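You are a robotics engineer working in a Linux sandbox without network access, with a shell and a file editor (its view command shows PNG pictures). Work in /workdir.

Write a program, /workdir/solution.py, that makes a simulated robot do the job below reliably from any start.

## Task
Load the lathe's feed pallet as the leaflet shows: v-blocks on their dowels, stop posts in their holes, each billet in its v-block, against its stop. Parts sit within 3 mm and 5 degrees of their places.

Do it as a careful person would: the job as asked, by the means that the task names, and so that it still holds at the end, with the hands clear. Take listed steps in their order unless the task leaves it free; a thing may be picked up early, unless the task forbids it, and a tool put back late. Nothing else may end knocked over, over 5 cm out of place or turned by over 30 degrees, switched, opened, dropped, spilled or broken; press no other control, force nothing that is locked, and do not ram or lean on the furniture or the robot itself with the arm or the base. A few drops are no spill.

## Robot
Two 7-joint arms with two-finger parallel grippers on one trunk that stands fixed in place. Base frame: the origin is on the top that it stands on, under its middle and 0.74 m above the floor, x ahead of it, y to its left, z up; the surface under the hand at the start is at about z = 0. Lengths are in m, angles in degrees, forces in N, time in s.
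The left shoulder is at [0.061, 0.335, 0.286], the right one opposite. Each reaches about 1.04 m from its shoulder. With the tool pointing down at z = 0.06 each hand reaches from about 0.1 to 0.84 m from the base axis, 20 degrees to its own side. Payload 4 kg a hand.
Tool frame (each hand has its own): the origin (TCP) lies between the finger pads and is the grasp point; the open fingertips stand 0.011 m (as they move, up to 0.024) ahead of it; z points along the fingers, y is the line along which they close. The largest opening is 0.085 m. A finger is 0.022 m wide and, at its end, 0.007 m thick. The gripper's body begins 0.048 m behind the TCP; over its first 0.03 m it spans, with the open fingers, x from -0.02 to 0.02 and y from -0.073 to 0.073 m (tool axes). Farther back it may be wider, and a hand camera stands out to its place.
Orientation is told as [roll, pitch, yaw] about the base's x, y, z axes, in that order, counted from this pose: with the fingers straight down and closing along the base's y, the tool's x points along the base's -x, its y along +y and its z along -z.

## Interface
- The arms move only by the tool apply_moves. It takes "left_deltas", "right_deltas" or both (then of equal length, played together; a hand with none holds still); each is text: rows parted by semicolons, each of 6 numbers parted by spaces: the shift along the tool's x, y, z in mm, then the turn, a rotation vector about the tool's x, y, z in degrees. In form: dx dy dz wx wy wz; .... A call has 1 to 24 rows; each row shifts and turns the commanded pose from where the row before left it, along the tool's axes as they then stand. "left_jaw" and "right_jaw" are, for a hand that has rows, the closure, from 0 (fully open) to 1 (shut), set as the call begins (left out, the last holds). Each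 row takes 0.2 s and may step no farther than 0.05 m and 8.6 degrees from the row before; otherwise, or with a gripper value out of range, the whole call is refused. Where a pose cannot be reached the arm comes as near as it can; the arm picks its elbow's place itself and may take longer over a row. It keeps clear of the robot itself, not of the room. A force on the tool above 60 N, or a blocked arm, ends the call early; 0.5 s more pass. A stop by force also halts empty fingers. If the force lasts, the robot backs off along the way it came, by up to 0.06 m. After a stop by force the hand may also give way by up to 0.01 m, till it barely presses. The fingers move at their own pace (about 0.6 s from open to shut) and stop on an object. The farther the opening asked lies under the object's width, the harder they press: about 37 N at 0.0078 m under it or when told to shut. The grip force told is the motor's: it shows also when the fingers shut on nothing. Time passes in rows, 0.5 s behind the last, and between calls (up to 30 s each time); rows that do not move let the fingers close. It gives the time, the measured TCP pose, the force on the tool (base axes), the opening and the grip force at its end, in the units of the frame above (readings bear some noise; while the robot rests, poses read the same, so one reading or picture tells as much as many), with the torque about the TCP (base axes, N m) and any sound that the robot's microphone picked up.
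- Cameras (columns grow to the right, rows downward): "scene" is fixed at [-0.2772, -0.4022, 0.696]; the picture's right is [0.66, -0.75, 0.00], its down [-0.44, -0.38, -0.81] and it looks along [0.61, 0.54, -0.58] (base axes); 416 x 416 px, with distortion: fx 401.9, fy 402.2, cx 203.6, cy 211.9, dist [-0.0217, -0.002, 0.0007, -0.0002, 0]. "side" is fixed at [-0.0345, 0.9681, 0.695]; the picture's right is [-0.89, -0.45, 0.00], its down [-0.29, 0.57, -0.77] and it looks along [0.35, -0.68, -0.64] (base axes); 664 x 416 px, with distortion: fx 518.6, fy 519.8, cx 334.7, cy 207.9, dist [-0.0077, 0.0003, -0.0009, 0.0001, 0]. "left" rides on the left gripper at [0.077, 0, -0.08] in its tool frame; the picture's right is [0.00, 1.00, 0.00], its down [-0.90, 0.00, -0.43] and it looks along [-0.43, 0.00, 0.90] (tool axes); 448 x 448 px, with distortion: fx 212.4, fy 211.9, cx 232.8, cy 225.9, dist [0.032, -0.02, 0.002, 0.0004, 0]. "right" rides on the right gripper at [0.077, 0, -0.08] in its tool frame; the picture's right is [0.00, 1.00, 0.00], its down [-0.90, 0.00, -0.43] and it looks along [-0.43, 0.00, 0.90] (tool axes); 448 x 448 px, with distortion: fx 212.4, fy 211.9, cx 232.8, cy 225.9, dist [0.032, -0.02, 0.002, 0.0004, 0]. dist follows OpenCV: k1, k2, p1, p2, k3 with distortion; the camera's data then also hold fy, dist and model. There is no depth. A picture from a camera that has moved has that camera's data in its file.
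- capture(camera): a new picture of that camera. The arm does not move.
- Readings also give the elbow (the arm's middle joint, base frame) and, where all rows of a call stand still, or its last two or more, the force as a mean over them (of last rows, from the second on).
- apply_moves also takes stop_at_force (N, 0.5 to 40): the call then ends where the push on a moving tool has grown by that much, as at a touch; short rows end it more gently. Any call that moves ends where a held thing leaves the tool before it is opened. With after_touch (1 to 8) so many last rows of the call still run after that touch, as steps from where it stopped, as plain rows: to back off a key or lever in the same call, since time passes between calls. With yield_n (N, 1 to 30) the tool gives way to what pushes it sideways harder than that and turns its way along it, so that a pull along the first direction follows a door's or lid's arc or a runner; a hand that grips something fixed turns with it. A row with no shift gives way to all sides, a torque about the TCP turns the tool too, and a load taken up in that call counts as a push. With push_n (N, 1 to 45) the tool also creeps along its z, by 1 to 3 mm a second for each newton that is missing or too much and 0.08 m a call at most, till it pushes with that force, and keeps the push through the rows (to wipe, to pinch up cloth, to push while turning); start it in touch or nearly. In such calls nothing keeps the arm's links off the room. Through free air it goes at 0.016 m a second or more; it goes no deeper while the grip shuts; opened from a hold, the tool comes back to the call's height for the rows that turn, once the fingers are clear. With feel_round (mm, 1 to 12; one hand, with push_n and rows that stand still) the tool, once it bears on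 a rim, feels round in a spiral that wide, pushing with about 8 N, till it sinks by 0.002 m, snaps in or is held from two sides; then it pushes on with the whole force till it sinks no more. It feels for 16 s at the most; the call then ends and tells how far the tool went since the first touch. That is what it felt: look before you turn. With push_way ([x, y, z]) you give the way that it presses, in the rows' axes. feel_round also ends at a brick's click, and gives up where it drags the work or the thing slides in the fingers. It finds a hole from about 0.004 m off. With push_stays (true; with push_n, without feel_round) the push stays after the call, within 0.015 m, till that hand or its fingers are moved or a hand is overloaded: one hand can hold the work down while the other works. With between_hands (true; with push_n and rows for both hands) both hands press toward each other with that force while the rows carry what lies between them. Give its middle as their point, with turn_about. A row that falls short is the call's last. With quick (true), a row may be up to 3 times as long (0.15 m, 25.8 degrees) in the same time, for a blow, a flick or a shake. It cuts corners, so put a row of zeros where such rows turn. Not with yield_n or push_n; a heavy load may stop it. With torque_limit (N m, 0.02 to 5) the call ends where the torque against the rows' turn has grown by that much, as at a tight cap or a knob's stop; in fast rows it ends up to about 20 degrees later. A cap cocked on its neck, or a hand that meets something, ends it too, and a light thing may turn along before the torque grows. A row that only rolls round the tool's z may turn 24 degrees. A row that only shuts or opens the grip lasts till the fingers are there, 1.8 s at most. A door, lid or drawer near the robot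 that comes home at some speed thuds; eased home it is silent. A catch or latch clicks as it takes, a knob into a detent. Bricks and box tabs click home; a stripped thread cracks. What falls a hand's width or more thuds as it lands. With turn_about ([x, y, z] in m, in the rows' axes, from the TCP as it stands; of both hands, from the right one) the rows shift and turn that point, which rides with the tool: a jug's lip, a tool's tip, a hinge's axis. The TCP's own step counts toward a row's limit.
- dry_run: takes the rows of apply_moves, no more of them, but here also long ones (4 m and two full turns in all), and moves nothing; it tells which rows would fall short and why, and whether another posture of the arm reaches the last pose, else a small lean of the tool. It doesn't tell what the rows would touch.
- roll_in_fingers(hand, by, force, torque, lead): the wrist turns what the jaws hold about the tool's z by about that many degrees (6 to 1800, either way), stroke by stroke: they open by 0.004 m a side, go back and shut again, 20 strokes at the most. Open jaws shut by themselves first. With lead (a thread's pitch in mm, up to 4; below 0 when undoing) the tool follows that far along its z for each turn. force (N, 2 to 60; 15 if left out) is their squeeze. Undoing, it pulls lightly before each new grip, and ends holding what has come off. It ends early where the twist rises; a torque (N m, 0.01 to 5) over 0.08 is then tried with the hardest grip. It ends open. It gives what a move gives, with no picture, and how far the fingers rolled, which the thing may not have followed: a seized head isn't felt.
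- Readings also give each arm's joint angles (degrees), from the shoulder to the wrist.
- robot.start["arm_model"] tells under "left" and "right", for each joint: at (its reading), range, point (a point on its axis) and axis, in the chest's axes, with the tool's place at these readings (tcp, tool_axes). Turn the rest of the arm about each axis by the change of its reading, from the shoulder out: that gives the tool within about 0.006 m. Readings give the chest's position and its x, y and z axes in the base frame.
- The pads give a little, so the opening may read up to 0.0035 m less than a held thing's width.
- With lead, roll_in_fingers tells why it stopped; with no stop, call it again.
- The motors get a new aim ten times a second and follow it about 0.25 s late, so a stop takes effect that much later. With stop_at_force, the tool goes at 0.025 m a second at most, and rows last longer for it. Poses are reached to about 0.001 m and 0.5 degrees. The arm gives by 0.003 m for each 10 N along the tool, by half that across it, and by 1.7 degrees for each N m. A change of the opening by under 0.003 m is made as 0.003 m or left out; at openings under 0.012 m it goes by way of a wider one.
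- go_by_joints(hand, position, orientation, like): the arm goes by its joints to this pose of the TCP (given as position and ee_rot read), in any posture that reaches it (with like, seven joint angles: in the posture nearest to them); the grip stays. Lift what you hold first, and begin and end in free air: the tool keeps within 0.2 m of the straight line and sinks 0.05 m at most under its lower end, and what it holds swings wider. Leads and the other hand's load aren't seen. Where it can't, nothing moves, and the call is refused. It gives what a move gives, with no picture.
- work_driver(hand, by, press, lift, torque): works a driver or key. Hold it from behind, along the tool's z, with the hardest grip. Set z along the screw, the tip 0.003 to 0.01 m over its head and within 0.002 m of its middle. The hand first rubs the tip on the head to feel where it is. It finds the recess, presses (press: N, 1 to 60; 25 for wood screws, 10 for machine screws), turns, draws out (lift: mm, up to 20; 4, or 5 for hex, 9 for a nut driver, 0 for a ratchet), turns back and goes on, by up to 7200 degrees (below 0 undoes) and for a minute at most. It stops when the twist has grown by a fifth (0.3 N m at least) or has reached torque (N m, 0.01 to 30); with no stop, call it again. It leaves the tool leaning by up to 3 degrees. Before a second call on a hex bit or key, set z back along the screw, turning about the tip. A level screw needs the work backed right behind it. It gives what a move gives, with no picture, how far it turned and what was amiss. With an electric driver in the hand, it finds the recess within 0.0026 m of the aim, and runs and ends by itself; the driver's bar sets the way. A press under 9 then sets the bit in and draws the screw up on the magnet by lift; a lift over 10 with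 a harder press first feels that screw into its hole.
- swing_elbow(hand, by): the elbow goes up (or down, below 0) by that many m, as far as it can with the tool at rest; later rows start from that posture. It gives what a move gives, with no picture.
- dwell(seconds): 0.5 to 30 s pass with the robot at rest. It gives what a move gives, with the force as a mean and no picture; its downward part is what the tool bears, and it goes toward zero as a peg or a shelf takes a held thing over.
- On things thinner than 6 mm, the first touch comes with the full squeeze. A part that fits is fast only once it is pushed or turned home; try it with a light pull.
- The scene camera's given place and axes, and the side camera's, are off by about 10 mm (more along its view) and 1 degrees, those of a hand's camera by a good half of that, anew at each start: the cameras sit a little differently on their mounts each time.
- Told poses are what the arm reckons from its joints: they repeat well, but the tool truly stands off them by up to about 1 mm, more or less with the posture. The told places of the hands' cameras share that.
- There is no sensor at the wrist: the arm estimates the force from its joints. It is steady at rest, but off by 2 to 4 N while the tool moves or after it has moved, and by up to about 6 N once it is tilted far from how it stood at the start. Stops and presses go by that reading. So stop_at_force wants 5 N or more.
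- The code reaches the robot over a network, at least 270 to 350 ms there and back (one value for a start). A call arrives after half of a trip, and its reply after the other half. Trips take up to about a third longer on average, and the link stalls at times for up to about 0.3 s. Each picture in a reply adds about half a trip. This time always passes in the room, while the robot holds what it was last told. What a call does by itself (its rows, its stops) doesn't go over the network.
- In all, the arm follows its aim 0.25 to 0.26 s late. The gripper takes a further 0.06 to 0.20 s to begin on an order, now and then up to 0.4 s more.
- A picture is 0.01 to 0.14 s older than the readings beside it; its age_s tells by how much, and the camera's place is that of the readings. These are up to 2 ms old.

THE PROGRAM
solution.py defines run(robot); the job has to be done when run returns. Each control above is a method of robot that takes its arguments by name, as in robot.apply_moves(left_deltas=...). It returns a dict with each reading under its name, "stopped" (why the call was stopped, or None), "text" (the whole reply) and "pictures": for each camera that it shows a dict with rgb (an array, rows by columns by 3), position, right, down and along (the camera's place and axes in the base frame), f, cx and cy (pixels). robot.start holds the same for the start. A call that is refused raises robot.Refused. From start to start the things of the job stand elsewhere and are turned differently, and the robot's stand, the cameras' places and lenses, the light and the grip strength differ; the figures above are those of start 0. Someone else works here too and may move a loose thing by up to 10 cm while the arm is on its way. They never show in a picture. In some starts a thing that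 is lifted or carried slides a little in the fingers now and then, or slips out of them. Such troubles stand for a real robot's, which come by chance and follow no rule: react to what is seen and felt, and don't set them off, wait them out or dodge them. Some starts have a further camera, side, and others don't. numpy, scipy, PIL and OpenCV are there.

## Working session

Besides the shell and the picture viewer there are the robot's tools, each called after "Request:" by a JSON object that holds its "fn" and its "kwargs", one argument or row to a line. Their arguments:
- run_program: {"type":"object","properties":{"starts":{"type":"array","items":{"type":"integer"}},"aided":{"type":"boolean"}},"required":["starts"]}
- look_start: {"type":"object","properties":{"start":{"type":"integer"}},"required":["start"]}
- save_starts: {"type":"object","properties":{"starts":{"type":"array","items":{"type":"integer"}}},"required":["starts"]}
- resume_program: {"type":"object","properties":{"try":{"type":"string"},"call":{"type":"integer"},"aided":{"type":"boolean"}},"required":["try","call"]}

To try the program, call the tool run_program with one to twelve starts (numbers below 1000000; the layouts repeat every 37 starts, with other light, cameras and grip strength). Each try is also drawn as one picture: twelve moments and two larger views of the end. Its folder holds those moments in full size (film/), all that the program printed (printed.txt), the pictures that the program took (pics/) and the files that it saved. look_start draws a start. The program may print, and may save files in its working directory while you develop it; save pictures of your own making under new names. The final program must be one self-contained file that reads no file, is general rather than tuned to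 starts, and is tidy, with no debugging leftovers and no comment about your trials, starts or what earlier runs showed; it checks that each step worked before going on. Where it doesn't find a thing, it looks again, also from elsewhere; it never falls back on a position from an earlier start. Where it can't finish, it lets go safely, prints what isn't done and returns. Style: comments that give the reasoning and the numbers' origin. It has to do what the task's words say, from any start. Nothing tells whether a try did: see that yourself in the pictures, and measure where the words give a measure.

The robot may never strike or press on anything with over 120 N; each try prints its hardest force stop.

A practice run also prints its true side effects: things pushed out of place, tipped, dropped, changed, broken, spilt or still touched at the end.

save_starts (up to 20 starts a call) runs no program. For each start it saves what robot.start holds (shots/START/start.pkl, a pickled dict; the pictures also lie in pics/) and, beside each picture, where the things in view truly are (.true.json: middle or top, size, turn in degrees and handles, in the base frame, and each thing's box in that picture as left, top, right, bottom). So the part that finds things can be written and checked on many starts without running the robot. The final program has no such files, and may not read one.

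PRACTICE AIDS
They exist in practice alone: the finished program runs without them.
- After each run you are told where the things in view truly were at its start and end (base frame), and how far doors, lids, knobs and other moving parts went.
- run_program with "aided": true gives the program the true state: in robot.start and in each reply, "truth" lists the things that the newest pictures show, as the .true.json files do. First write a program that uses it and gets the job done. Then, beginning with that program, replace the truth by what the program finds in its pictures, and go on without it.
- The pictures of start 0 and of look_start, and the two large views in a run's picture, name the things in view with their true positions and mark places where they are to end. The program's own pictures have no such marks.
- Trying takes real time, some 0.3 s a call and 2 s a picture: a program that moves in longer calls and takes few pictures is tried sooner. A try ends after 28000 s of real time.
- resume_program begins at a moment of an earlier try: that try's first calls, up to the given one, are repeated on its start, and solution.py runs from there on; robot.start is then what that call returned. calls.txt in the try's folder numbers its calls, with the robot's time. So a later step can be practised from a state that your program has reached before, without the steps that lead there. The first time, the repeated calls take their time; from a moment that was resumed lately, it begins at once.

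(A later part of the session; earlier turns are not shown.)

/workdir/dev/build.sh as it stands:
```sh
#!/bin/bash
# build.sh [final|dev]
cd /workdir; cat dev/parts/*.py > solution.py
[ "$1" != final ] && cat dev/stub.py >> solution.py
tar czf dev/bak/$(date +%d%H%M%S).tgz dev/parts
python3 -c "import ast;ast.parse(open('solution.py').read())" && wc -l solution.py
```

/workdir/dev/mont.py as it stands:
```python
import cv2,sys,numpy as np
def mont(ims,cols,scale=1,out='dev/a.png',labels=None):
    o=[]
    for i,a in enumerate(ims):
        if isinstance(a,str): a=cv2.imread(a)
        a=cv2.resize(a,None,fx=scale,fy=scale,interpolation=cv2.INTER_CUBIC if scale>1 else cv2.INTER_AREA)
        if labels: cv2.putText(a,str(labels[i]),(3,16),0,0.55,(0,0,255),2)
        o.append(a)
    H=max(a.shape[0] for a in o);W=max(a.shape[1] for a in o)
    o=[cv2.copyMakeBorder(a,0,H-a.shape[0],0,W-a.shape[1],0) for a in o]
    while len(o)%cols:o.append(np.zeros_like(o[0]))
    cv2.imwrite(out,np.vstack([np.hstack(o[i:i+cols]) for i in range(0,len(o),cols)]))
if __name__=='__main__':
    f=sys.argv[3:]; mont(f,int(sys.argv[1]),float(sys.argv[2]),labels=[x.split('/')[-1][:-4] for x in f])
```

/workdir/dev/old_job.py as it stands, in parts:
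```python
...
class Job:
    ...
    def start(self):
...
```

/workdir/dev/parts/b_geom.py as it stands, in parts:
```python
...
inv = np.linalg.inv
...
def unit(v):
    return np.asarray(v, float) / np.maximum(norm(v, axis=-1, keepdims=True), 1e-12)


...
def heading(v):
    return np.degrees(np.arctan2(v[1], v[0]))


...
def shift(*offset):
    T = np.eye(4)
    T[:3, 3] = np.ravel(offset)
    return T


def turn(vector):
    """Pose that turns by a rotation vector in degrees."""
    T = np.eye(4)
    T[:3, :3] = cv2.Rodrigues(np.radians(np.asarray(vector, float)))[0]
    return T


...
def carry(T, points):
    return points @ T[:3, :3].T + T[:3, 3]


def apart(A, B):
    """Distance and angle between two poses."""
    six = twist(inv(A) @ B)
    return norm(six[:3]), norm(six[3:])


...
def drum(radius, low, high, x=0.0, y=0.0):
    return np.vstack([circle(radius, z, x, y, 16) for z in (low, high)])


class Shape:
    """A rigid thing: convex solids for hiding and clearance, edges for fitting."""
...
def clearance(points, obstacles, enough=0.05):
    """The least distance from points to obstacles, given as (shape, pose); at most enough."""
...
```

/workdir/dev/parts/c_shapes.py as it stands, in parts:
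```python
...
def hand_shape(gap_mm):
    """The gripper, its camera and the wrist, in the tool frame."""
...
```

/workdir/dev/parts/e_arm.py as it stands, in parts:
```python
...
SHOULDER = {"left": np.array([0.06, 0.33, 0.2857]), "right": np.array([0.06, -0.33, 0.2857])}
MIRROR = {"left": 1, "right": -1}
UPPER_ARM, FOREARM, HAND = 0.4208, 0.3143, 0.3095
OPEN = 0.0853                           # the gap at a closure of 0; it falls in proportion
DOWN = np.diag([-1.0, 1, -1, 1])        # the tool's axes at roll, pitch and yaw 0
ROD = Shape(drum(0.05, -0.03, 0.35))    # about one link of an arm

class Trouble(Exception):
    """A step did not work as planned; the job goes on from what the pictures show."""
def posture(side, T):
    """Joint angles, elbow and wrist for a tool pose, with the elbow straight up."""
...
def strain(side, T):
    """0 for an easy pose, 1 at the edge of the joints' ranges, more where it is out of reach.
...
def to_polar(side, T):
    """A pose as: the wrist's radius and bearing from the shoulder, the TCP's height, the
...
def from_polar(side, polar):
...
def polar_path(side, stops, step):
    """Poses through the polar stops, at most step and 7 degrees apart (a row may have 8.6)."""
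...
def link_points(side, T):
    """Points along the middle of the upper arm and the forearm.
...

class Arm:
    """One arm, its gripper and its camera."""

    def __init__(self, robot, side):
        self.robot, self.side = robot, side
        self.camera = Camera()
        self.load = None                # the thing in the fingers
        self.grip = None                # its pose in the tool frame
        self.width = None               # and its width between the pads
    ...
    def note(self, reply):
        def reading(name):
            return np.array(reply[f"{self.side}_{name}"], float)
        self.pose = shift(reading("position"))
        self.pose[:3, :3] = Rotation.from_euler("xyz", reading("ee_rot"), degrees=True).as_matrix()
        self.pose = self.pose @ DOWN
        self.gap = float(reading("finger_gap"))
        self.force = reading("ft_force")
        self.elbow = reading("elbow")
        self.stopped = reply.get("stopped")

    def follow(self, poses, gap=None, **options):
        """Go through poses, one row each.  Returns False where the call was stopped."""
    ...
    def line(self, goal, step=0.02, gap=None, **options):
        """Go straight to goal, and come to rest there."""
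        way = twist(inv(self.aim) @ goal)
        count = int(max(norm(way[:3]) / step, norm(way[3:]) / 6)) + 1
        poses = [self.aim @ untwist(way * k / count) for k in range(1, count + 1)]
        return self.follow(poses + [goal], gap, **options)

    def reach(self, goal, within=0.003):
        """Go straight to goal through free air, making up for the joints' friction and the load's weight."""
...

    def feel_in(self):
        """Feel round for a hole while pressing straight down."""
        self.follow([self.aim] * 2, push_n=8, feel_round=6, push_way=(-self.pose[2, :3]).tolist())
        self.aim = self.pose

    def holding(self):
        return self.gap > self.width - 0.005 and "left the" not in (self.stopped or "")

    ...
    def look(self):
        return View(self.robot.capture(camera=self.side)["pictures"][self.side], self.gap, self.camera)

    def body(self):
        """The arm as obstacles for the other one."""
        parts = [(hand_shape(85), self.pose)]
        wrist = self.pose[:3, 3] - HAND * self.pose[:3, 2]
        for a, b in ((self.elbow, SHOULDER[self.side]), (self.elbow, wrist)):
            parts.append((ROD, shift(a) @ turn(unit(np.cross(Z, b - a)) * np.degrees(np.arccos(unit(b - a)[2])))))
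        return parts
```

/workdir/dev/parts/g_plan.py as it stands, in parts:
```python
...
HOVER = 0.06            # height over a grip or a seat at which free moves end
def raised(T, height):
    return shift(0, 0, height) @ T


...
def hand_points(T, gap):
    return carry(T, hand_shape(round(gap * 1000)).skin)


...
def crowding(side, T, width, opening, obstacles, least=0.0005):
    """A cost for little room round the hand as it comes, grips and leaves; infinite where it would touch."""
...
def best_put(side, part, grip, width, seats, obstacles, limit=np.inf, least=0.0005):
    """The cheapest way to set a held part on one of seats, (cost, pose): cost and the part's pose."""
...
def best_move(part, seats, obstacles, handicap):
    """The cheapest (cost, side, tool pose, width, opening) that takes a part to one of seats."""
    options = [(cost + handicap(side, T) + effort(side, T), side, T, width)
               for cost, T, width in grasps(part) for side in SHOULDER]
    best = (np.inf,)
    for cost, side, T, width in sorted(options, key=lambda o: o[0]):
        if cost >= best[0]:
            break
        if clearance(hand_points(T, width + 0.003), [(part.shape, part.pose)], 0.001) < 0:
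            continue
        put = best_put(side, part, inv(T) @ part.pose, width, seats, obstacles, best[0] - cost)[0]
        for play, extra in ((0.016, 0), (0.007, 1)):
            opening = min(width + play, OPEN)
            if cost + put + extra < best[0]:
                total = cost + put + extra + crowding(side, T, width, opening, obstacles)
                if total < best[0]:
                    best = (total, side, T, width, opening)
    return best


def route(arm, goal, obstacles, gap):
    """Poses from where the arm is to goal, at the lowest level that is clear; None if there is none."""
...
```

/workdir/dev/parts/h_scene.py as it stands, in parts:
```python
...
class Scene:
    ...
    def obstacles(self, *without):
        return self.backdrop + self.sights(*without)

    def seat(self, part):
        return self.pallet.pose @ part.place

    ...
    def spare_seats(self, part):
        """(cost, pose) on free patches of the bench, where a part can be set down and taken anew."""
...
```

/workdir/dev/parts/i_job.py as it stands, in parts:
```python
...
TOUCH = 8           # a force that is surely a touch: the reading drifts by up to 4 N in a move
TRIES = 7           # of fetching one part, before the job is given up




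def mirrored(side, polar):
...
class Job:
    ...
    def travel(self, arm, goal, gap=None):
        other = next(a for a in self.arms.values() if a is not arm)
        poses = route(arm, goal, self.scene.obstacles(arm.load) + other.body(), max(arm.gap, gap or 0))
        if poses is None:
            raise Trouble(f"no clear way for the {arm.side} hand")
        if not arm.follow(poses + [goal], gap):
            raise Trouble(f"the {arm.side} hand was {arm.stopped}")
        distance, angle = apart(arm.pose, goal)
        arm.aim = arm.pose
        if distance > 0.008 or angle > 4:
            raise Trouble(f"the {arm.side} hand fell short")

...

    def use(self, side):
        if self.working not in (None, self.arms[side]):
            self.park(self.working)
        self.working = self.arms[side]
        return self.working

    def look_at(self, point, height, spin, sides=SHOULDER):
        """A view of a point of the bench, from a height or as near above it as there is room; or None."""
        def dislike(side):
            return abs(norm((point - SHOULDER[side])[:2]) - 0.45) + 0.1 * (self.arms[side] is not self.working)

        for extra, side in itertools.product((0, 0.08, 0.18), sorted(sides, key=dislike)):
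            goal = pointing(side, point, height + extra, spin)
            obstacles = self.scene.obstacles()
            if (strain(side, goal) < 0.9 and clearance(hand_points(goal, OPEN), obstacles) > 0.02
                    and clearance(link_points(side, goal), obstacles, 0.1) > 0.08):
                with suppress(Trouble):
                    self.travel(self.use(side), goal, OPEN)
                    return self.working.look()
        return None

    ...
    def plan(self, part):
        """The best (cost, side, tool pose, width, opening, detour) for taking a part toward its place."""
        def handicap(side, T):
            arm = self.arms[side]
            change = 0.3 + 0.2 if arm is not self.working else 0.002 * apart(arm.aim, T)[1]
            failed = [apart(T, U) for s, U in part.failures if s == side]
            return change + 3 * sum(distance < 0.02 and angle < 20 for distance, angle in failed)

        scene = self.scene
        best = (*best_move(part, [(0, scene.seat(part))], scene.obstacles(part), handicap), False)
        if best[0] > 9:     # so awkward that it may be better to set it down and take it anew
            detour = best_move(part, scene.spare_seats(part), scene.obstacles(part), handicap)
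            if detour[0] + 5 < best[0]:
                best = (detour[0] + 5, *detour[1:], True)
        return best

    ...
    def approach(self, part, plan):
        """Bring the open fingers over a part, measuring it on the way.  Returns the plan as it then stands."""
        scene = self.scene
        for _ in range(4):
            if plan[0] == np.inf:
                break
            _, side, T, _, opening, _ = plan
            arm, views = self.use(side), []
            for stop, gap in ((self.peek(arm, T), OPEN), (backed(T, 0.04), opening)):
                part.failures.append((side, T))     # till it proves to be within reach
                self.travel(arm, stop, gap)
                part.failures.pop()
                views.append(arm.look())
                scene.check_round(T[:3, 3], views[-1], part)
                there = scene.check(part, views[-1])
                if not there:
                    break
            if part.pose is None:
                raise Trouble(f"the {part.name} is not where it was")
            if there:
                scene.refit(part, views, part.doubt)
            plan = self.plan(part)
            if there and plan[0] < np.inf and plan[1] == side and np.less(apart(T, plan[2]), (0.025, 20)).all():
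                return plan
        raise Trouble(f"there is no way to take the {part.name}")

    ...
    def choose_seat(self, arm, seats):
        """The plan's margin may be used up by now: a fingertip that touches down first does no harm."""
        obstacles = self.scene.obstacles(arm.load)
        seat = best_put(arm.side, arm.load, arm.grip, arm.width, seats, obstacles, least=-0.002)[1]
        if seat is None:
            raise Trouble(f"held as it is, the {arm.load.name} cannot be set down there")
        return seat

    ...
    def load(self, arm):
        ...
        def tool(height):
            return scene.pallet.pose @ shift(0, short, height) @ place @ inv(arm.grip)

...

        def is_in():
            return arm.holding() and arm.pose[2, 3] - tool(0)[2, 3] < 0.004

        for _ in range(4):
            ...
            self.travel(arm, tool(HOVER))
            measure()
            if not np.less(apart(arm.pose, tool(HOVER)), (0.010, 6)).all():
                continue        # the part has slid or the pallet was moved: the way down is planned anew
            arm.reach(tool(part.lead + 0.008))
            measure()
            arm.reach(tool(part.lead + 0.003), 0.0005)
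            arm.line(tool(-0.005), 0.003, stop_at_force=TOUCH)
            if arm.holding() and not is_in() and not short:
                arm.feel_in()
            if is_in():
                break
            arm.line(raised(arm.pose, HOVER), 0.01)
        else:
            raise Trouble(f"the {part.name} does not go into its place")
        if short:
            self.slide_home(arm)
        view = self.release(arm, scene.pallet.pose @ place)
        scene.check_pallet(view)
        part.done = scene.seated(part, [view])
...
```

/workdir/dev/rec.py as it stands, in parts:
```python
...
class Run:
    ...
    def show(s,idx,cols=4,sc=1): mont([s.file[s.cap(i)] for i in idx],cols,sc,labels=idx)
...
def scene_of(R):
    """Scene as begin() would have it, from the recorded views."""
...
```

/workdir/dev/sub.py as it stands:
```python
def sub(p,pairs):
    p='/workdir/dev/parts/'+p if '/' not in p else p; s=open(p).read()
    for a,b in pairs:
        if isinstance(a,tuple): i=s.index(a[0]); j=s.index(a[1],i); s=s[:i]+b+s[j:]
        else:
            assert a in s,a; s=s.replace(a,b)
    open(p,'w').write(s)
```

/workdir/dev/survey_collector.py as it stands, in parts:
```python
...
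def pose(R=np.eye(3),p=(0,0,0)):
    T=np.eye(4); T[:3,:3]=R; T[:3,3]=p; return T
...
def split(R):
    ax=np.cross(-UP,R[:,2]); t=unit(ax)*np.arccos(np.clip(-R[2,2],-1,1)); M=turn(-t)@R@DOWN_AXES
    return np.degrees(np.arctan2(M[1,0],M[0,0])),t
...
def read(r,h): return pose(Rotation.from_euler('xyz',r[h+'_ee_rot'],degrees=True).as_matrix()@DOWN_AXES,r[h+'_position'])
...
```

```bash
cd /workdir; cat > /tmp/t.py <<'EOF'
exec(open('/workdir/dev/rec.py').read())
R=Run('012_start5'); S=scene_of(R)
for k in (0,3,4): S.parts[k].pose=S.seat(S.parts[k])
red=S.parts[2]; obs=S.obstacles(red); c=carry(red.pose,np.array([0,0,.02])); print(c, heading(red.pose[:3,0]))
for side in SHOULDER:
  for lean in range(15,90,10):
    for az in range(90,200,10):
        f=-(np.cos(np.radians(lean))*Z+np.sin(np.radians(lean))*turn(az*Z)[:3,0]); ok=[]
        for sp in range(0,360,15):
            y=unit(np.cross(Z,f)); y=turn(sp*f)[:3,:3]@y
            T=shift(c-.008*f); T[:3,:3]=np.c_[np.cross(y,f),y,f]
            if strain(side,T)>1.15: continue
            H=hand_points(T,.06); r=clearance(H,obs,.03); l=clearance(link_points(side,T),obs,.1)
            if r>-0.003 and l>.06: ok.append('%d(%.0f,z%.0f,s%.1f)'%(sp,r*1e3,H[:,2].min()*1e3,strain(side,T)))
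        if ok: print(side,lean,az,*ok)
EOF
python3 /tmp/t.py; python3 - <<'EOF'
exec(open('/workdir/dev/rec.py').read())
R=Run('012_start5'); print(R.caps[:20]); R.show([97,145],2,1.5)
EOF
grep -n "imwrite" dev/mont.py
```

```text
[ 0.89 -0.25  0.02] 165.66004173720802
right 55 130 90(-2,z-17,s1.0) 105(5,z-18,s1.0) 120(2,z-18,s1.0)
right 65 130 90(-1,z-21,s1.0) 105(3,z-22,s1.0) 120(-1,z-20,s1.0)
[7, 10, 13, 16, 20, 23, 26, 29, 34, 36, 38, 40, 44, 46, 48, 50, 52, 54, 60, 62]
12:    cv2.imwrite(out,np.vstack([np.hstack(o[i:i+cols]) for i in range(0,len(o),cols)]))
```

```bash
cd /workdir; cat >> dev/rec.py <<'EOF'
class Fake:
    def __init__(s,R,i):
        s.start={}
        for c in R.C[:i]: s.start.update(c[2])
def arm_at(R,i,side):
    a=Arm(Fake(R,i),side); a.camera=R.M[side]; return a
EOF
cat > /tmp/t.py <<'EOF'
exec(open('/workdir/dev/rec.py').read())
R=Run('012_start5'); S=scene_of(R)
for k in (0,3,4): S.parts[k].pose=S.seat(S.parts[k])
g=S.parts[1]
a=arm_at(R,149,'left'); grip=inv(a.pose)@g.pose; a=arm_at(R,150,'left'); b=arm_at(R,150,'right'); a.load=g; a.grip=grip; a.width=.048; g.pose=None; g.held=True
obs=S.obstacles(g)
c,seat=best_put('left',g,grip,.048,S.spare_seats(g),obs,least=-.002); goal=raised(seat@inv(grip),HOVER)
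print(c,seat[:3,3],to_polar('left',a.aim),to_polar('left',goal),strain('left',a.aim),strain('left',goal))
st,en=to_polar('left',a.aim),to_polar('left',goal)
for T in polar_path('left',[st,en],.03)[::2]: print(to_polar('left',T),posture('left',T)[0].round(0),'%.2f'%strain('left',T),'%.3f %.3f'%(clearance(hand_points(T,.048),obs+b.body()),clearance(link_points('left',T),obs+b.body(),.1)))
for i in (115,116,117):
    n,k,r=R.C[i-1]; print(i,r['right_position'],r['right_ee_rot'],r['right_joint angles'],r['stopped'],[l for l in r['text'].split('\n') if 'short' in l or 'reach' in l]); a=arm_at(R,i,'right'); print(to_polar('right',a.pose),posture('right',a.pose)[0])
EOF
python3 /tmp/t.py
```

```text
5.8606803926248805 [ 0.27 -0.3   0.  ] [  0.71 -15.31   0.09   2.26 -45.14 182.97] [  0.6  -51.18   0.09 -44.98  -5.38  96.82] 0.5868124107969536 0
[  0.71 -16.54   0.09   0.63 -43.77 180.  ] [17. 75.  0. 31.  1. 30. -1.] 0.50 0.050 0.100
[  0.7  -19.02   0.09  -2.63 -41.03 174.05] [19. 72.  0. 36. -5. 31.  9.] 0.35 0.050 0.100
[  0.69 -21.49   0.09  -5.88 -38.29 168.11] [ 21.  70.   0.  39. -10.  33.  18.] 0.21 0.050 0.100
[  0.68 -23.97   0.09  -9.14 -35.55 162.17] [ 24.  68.   0.  43. -15.  35.  28.] 0.09 0.050 0.100
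[  0.68 -26.44   0.09 -12.4  -32.8  156.23] [ 26.  66.   0.  46. -20.  37.  36.] 0.00 0.050 0.100
[  0.67 -28.91   0.09 -15.66 -30.06 150.29] [ 29.  64.   0.  49. -24.  39.  45.] 0.00 0.047 0.100
[  0.66 -31.39   0.09 -18.92 -27.32 144.35] [ 31.  63.   0.  52. -29.  41.  53.] 0.00 0.040 0.100
[  0.65 -33.86   0.09 -22.17 -24.58 138.41] [ 34.  62.   0.  54. -33.  43.  62.] 0.00 0.018 0.100
[  0.64 -36.33   0.09 -25.43 -21.84 132.47] [ 36.  61.   0.  57. -36.  45.  70.] 0.00 -0.001 0.100
[  0.64 -38.81   0.09 -28.69 -19.09 126.53] [ 39.  60.   0.  60. -40.  47.  78.] 0.00 -0.018 0.100
[  0.63 -41.28   0.09 -31.95 -16.35 120.59] [ 41.  59.   0.  62. -43.  49.  86.] 0.00 -0.037 0.092
[  0.62 -43.76   0.09 -35.21 -13.61 114.65] [ 44.  59.   0.  65. -47.  52.  94.] 0.00 -0.047 0.084
[  0.61 -46.23   0.09 -38.46 -10.87 108.71] [ 46.  58.   0.  67. -50.  54. 102.] 0.00 -0.028 0.086
[  0.61 -48.7    0.09 -41.72  -8.13 102.77] [ 49.  58.   0.  70. -53.  56. 110.] 0.00 -0.008 0.061
[  0.6  -51.18   0.09 -44.98  -5.38  96.82] [ 51.  58.   0.  72. -56.  59. 117.] 0.00 0.029 0.049
115 [0.5512, 0.2954, 0.1003] [0.4, 35.0, 175.5] [65.4, 73.6, 8.5, 25.4, 26.0, 69.6, -75.2] None []
[  0.71  63.89   0.1  -32.7  -12.49 111.48] [ 63.89  73.76   0.    25.31  34.6   70.65 -77.3 ]
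116 [0.4496, -0.2087, 0.3059] [4.9, 2.7, -168.2] [17.8, 13.0, -4.1, 92.2, 6.4, 73.2, -11.9] None []
[  0.4   21.29   0.31  -5.28  -1.85 170.39] [ 21.29  12.86   0.    92.26   5.52  73.09 -11.13]
117 [0.3944, -0.2475, 0.339] [0.6, -0.1, -165.7] [11.8, 5.0, -2.7, 95.4, 0.9, 79.8, -0.3] None []
[  0.34  14.4    0.34  -0.6    0.1  179.9 ] [14.4   4.88  0.   95.48  0.61 79.75 -0.21]
```

```bash
cd /workdir/dev; cat > /tmp/e.py <<'EOF'
import sys; sys.path.insert(0,'/workdir/dev')
from sub import sub
sub('e_arm.py',[
('''    def feel_in(self):''','''    def settle(self, height):
        """Press gently on down to a height, giving way sideways, so that a taper can lead the load in."""
        self.aim = self.pose
        self.line(shift(0, 0, height - self.pose[2, 3]) @ self.pose, 0.0015, yield_n=2, stop_at_force=10)
        self.aim = self.pose

    def feel_in(self):'''),
(('''
    def body(self):''','''        return parts
'''),''),
('''.camera)
        return parts
''','''.camera)
'''),
('''class Arm:''','''def arm_body(side, T):
    """An arm at a tool pose, as obstacles for the other one."""
    _, elbow, wrist = posture(side, T)
    ways = [unit(end - elbow) for end in (SHOULDER[side], wrist)]
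    return [(hand_shape(85), T)] + [(ROD, shift(elbow) @ turn(180 * unit(way + Z))) for way in ways]


class Arm:'''),
("        self.elbow = reading(\"elbow\")\n",""),
("ROD = Shape(drum(0.05, -0.03, 0.35))    # about one link of an arm","ROD = Shape(drum(0.06, -0.03, 0.35))    # about one link of an arm"),
])
sub('g_plan.py',[
('''    """The cheapest (cost, side, tool pose, width, opening) that takes a part to one of seats."""''',
'''    """The cheapest (cost, side, tool pose, width, opening) that takes a part to one of seats.

    obstacles are given for each side; handicap(side, tool pose) is an added cost.
    """'''),
("width, seats, obstacles, best[0] - cost)","width, seats, obstacles[side], best[0] - cost)"),
("crowding(side, T, width, opening, obstacles)\n                if","crowding(side, T, width, opening, obstacles[side])\n                if"),
])
sub('h_scene.py',[
('''    def seat(self, part):''','''    def parking(self, side):
        """Where an idle hand waits: out on its own side, as far as the wall allows."""
        for bearing in (60, 30, 0, -15):
            T = from_polar(side, (0.34, MIRROR[side] * bearing, 0.40, 0, 0, 180))
            if clearance(np.vstack([hand_points(T, OPEN), link_points(side, T)]), self.backdrop, 0.1) > 0.075:
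                break
        return T

    def barriers(self, side, *without):
        """All that an arm has to keep clear of."""
        return self.obstacles(*without) + arm_body(OTHER[side], self.parking(OTHER[side]))

    def seat(self, part):'''),
])
sub('e_arm.py',[('MIRROR = {"left": 1, "right": -1}\n','MIRROR = {"left": 1, "right": -1}\nOTHER = {"left": "right", "right": "left"}\n')])
sub('i_job.py',[
(("        other = next(a for a","    def use(self"),'''        other = self.arms[OTHER[arm.side]]
        obstacles = self.scene.obstacles() + arm_body(other.side, other.pose)
        poses = route(arm, goal, obstacles, max(arm.gap, gap or 0))
        if poses is None:
            raise Trouble(f"no clear way for the {arm.side} hand")
        if not arm.follow(poses + [goal], gap):
            raise Trouble(f"the {arm.side} hand was {arm.stopped}")
        arm.aim = arm.pose
        if apart(arm.pose, goal)[0] > 0.03:
            raise Trouble(f"the {arm.side} hand fell short")
        arm.reach(goal, 0.006)

    def park(self, arm):
        self.travel(arm, self.scene.parking(arm.side), OPEN)

'''),
("            obstacles = self.scene.obstacles()\n            if (strain","            obstacles = self.scene.barriers(side)\n            if (strain"),
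('''        best = (*best_move(part, [(0, scene.seat(part))], scene.obstacles(part), handicap), False)''',
'''        obstacles = {side: scene.barriers(side, part) for side in SHOULDER}
        best = (*best_move(part, [(0, scene.seat(part))], obstacles, handicap), False)'''),
("scene.spare_seats(part), scene.obstacles(part), handicap)","scene.spare_seats(part), obstacles, handicap)"),
("        obstacles = self.scene.obstacles(arm.load)\n","        obstacles = self.scene.barriers(arm.side)\n"),
(("        for _ in range(4):\n            place =","            place ="),"        for attempt in range(4):\n"),
('''            if arm.holding() and not is_in() and not short:
                arm.feel_in()
''','''            for _ in range(5):
                if is_stuck():
                    arm.settle(tool(-0.003)[2, 3])
            if is_stuck() and attempt:
                arm.feel_in()
'''),
('''        def is_in():
            return arm.holding() and arm.pose[2, 3] - tool(0)[2, 3] < 0.004
''','''        def is_stuck():
            return arm.holding() and arm.pose[2, 3] - tool(0)[2, 3] > 0.004
'''),
("            if is_in():\n","            if arm.holding() and not is_stuck():\n"),
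("TRIES = 7           # of fetching one part, before the job is given up\n\n\n\n","TRIES = 7           # of fetching one part, before the job is given up\n\n"),
])
EOF
python3 /tmp/e.py; tail -22 parts/e_arm.py; grep -n "for attempt" -A28 parts/i_job.py
```

```text
        self.aim = self.pose

    def feel_in(self):
        """Feel round for a hole while pressing straight down."""
        self.follow([self.aim] * 2, push_n=8, feel_round=6, push_way=(-self.pose[2, :3]).tolist())
        self.aim = self.pose

    def holding(self):
        return self.gap > self.width - 0.005 and "left the" not in (self.stopped or "")

    def swing(self, goal):
        """Go by the joints, into the posture that posture() describes."""
        orientation = Rotation.from_matrix((goal @ DOWN)[:3, :3]).as_euler("xyz", degrees=True)
        self.note(self.robot.go_by_joints(hand=self.side, position=goal[:3, 3].tolist(),
                                          orientation=orientation.tolist(),
                                          like=posture(self.side, goal)[0].tolist()))
        self.aim = self.pose

    def look(self):
        return View(self.robot.capture(camera=self.side)["pictures"][self.side], self.gap, self.camera)


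259:        for attempt in range(4):
260-            place = inv(scene.pallet.pose) @ self.choose_seat(arm, [(0, scene.seat(part))])
261-            self.travel(arm, tool(HOVER))
262-            measure()
263-            if not np.less(apart(arm.pose, tool(HOVER)), (0.010, 6)).all():
264-                continue        # the part has slid or the pallet was moved: the way down is planned anew
265-            arm.reach(tool(part.lead + 0.008))
266-            measure()
267-            arm.reach(tool(part.lead + 0.003), 0.0005)
268-            arm.line(tool(-0.005), 0.003, stop_at_force=TOUCH)
269-            for _ in range(5):
270-                if is_stuck():
271-                    arm.settle(tool(-0.003)[2, 3])
272-            if is_stuck() and attempt:
273-                arm.feel_in()
274-            if arm.holding() and not is_stuck():
275-                break
276-            arm.line(raised(arm.pose, HOVER), 0.01)
277-        else:
278-            raise Trouble(f"the {part.name} does not go into its place")
279-        if short:
280-            self.slide_home(arm)
281-        view = self.release(arm, scene.pallet.pose @ place)
282-        scene.check_pallet(view)
283-        part.done = scene.seated(part, [view])
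284-
285-    def slide_home(self, arm):
286-        """Slide a billet along its groove till it just touches the stop, which a push would tip in its hole."""
287-        scene, part, view = self.scene, arm.load, arm.look()
```

```bash
cd /workdir; dev/build.sh dev; ls runs/012_start2; cat runs/012_start2/printed.txt; ls runs/012_start2/film
```

```text
1736 solution.py
calls.pkl
calls.txt
film
film.png
log.txt
pics
printed.txt
solution.py
state.pkl
Trouble: the white v-block is not where it was.
Trouble: the left hand was stopped in row 22 (left hand): the held thing left the tool; the commanded pose is now the measured one.
The pallet is loaded.
00_0s.png
01_35s.png
02_60s.png
03_106s.png
04_154s.png
05_217s.png
06_276s.png
07_390s.png
08_482s.png
09_670s.png
10_785s.png
11_888s.png
```

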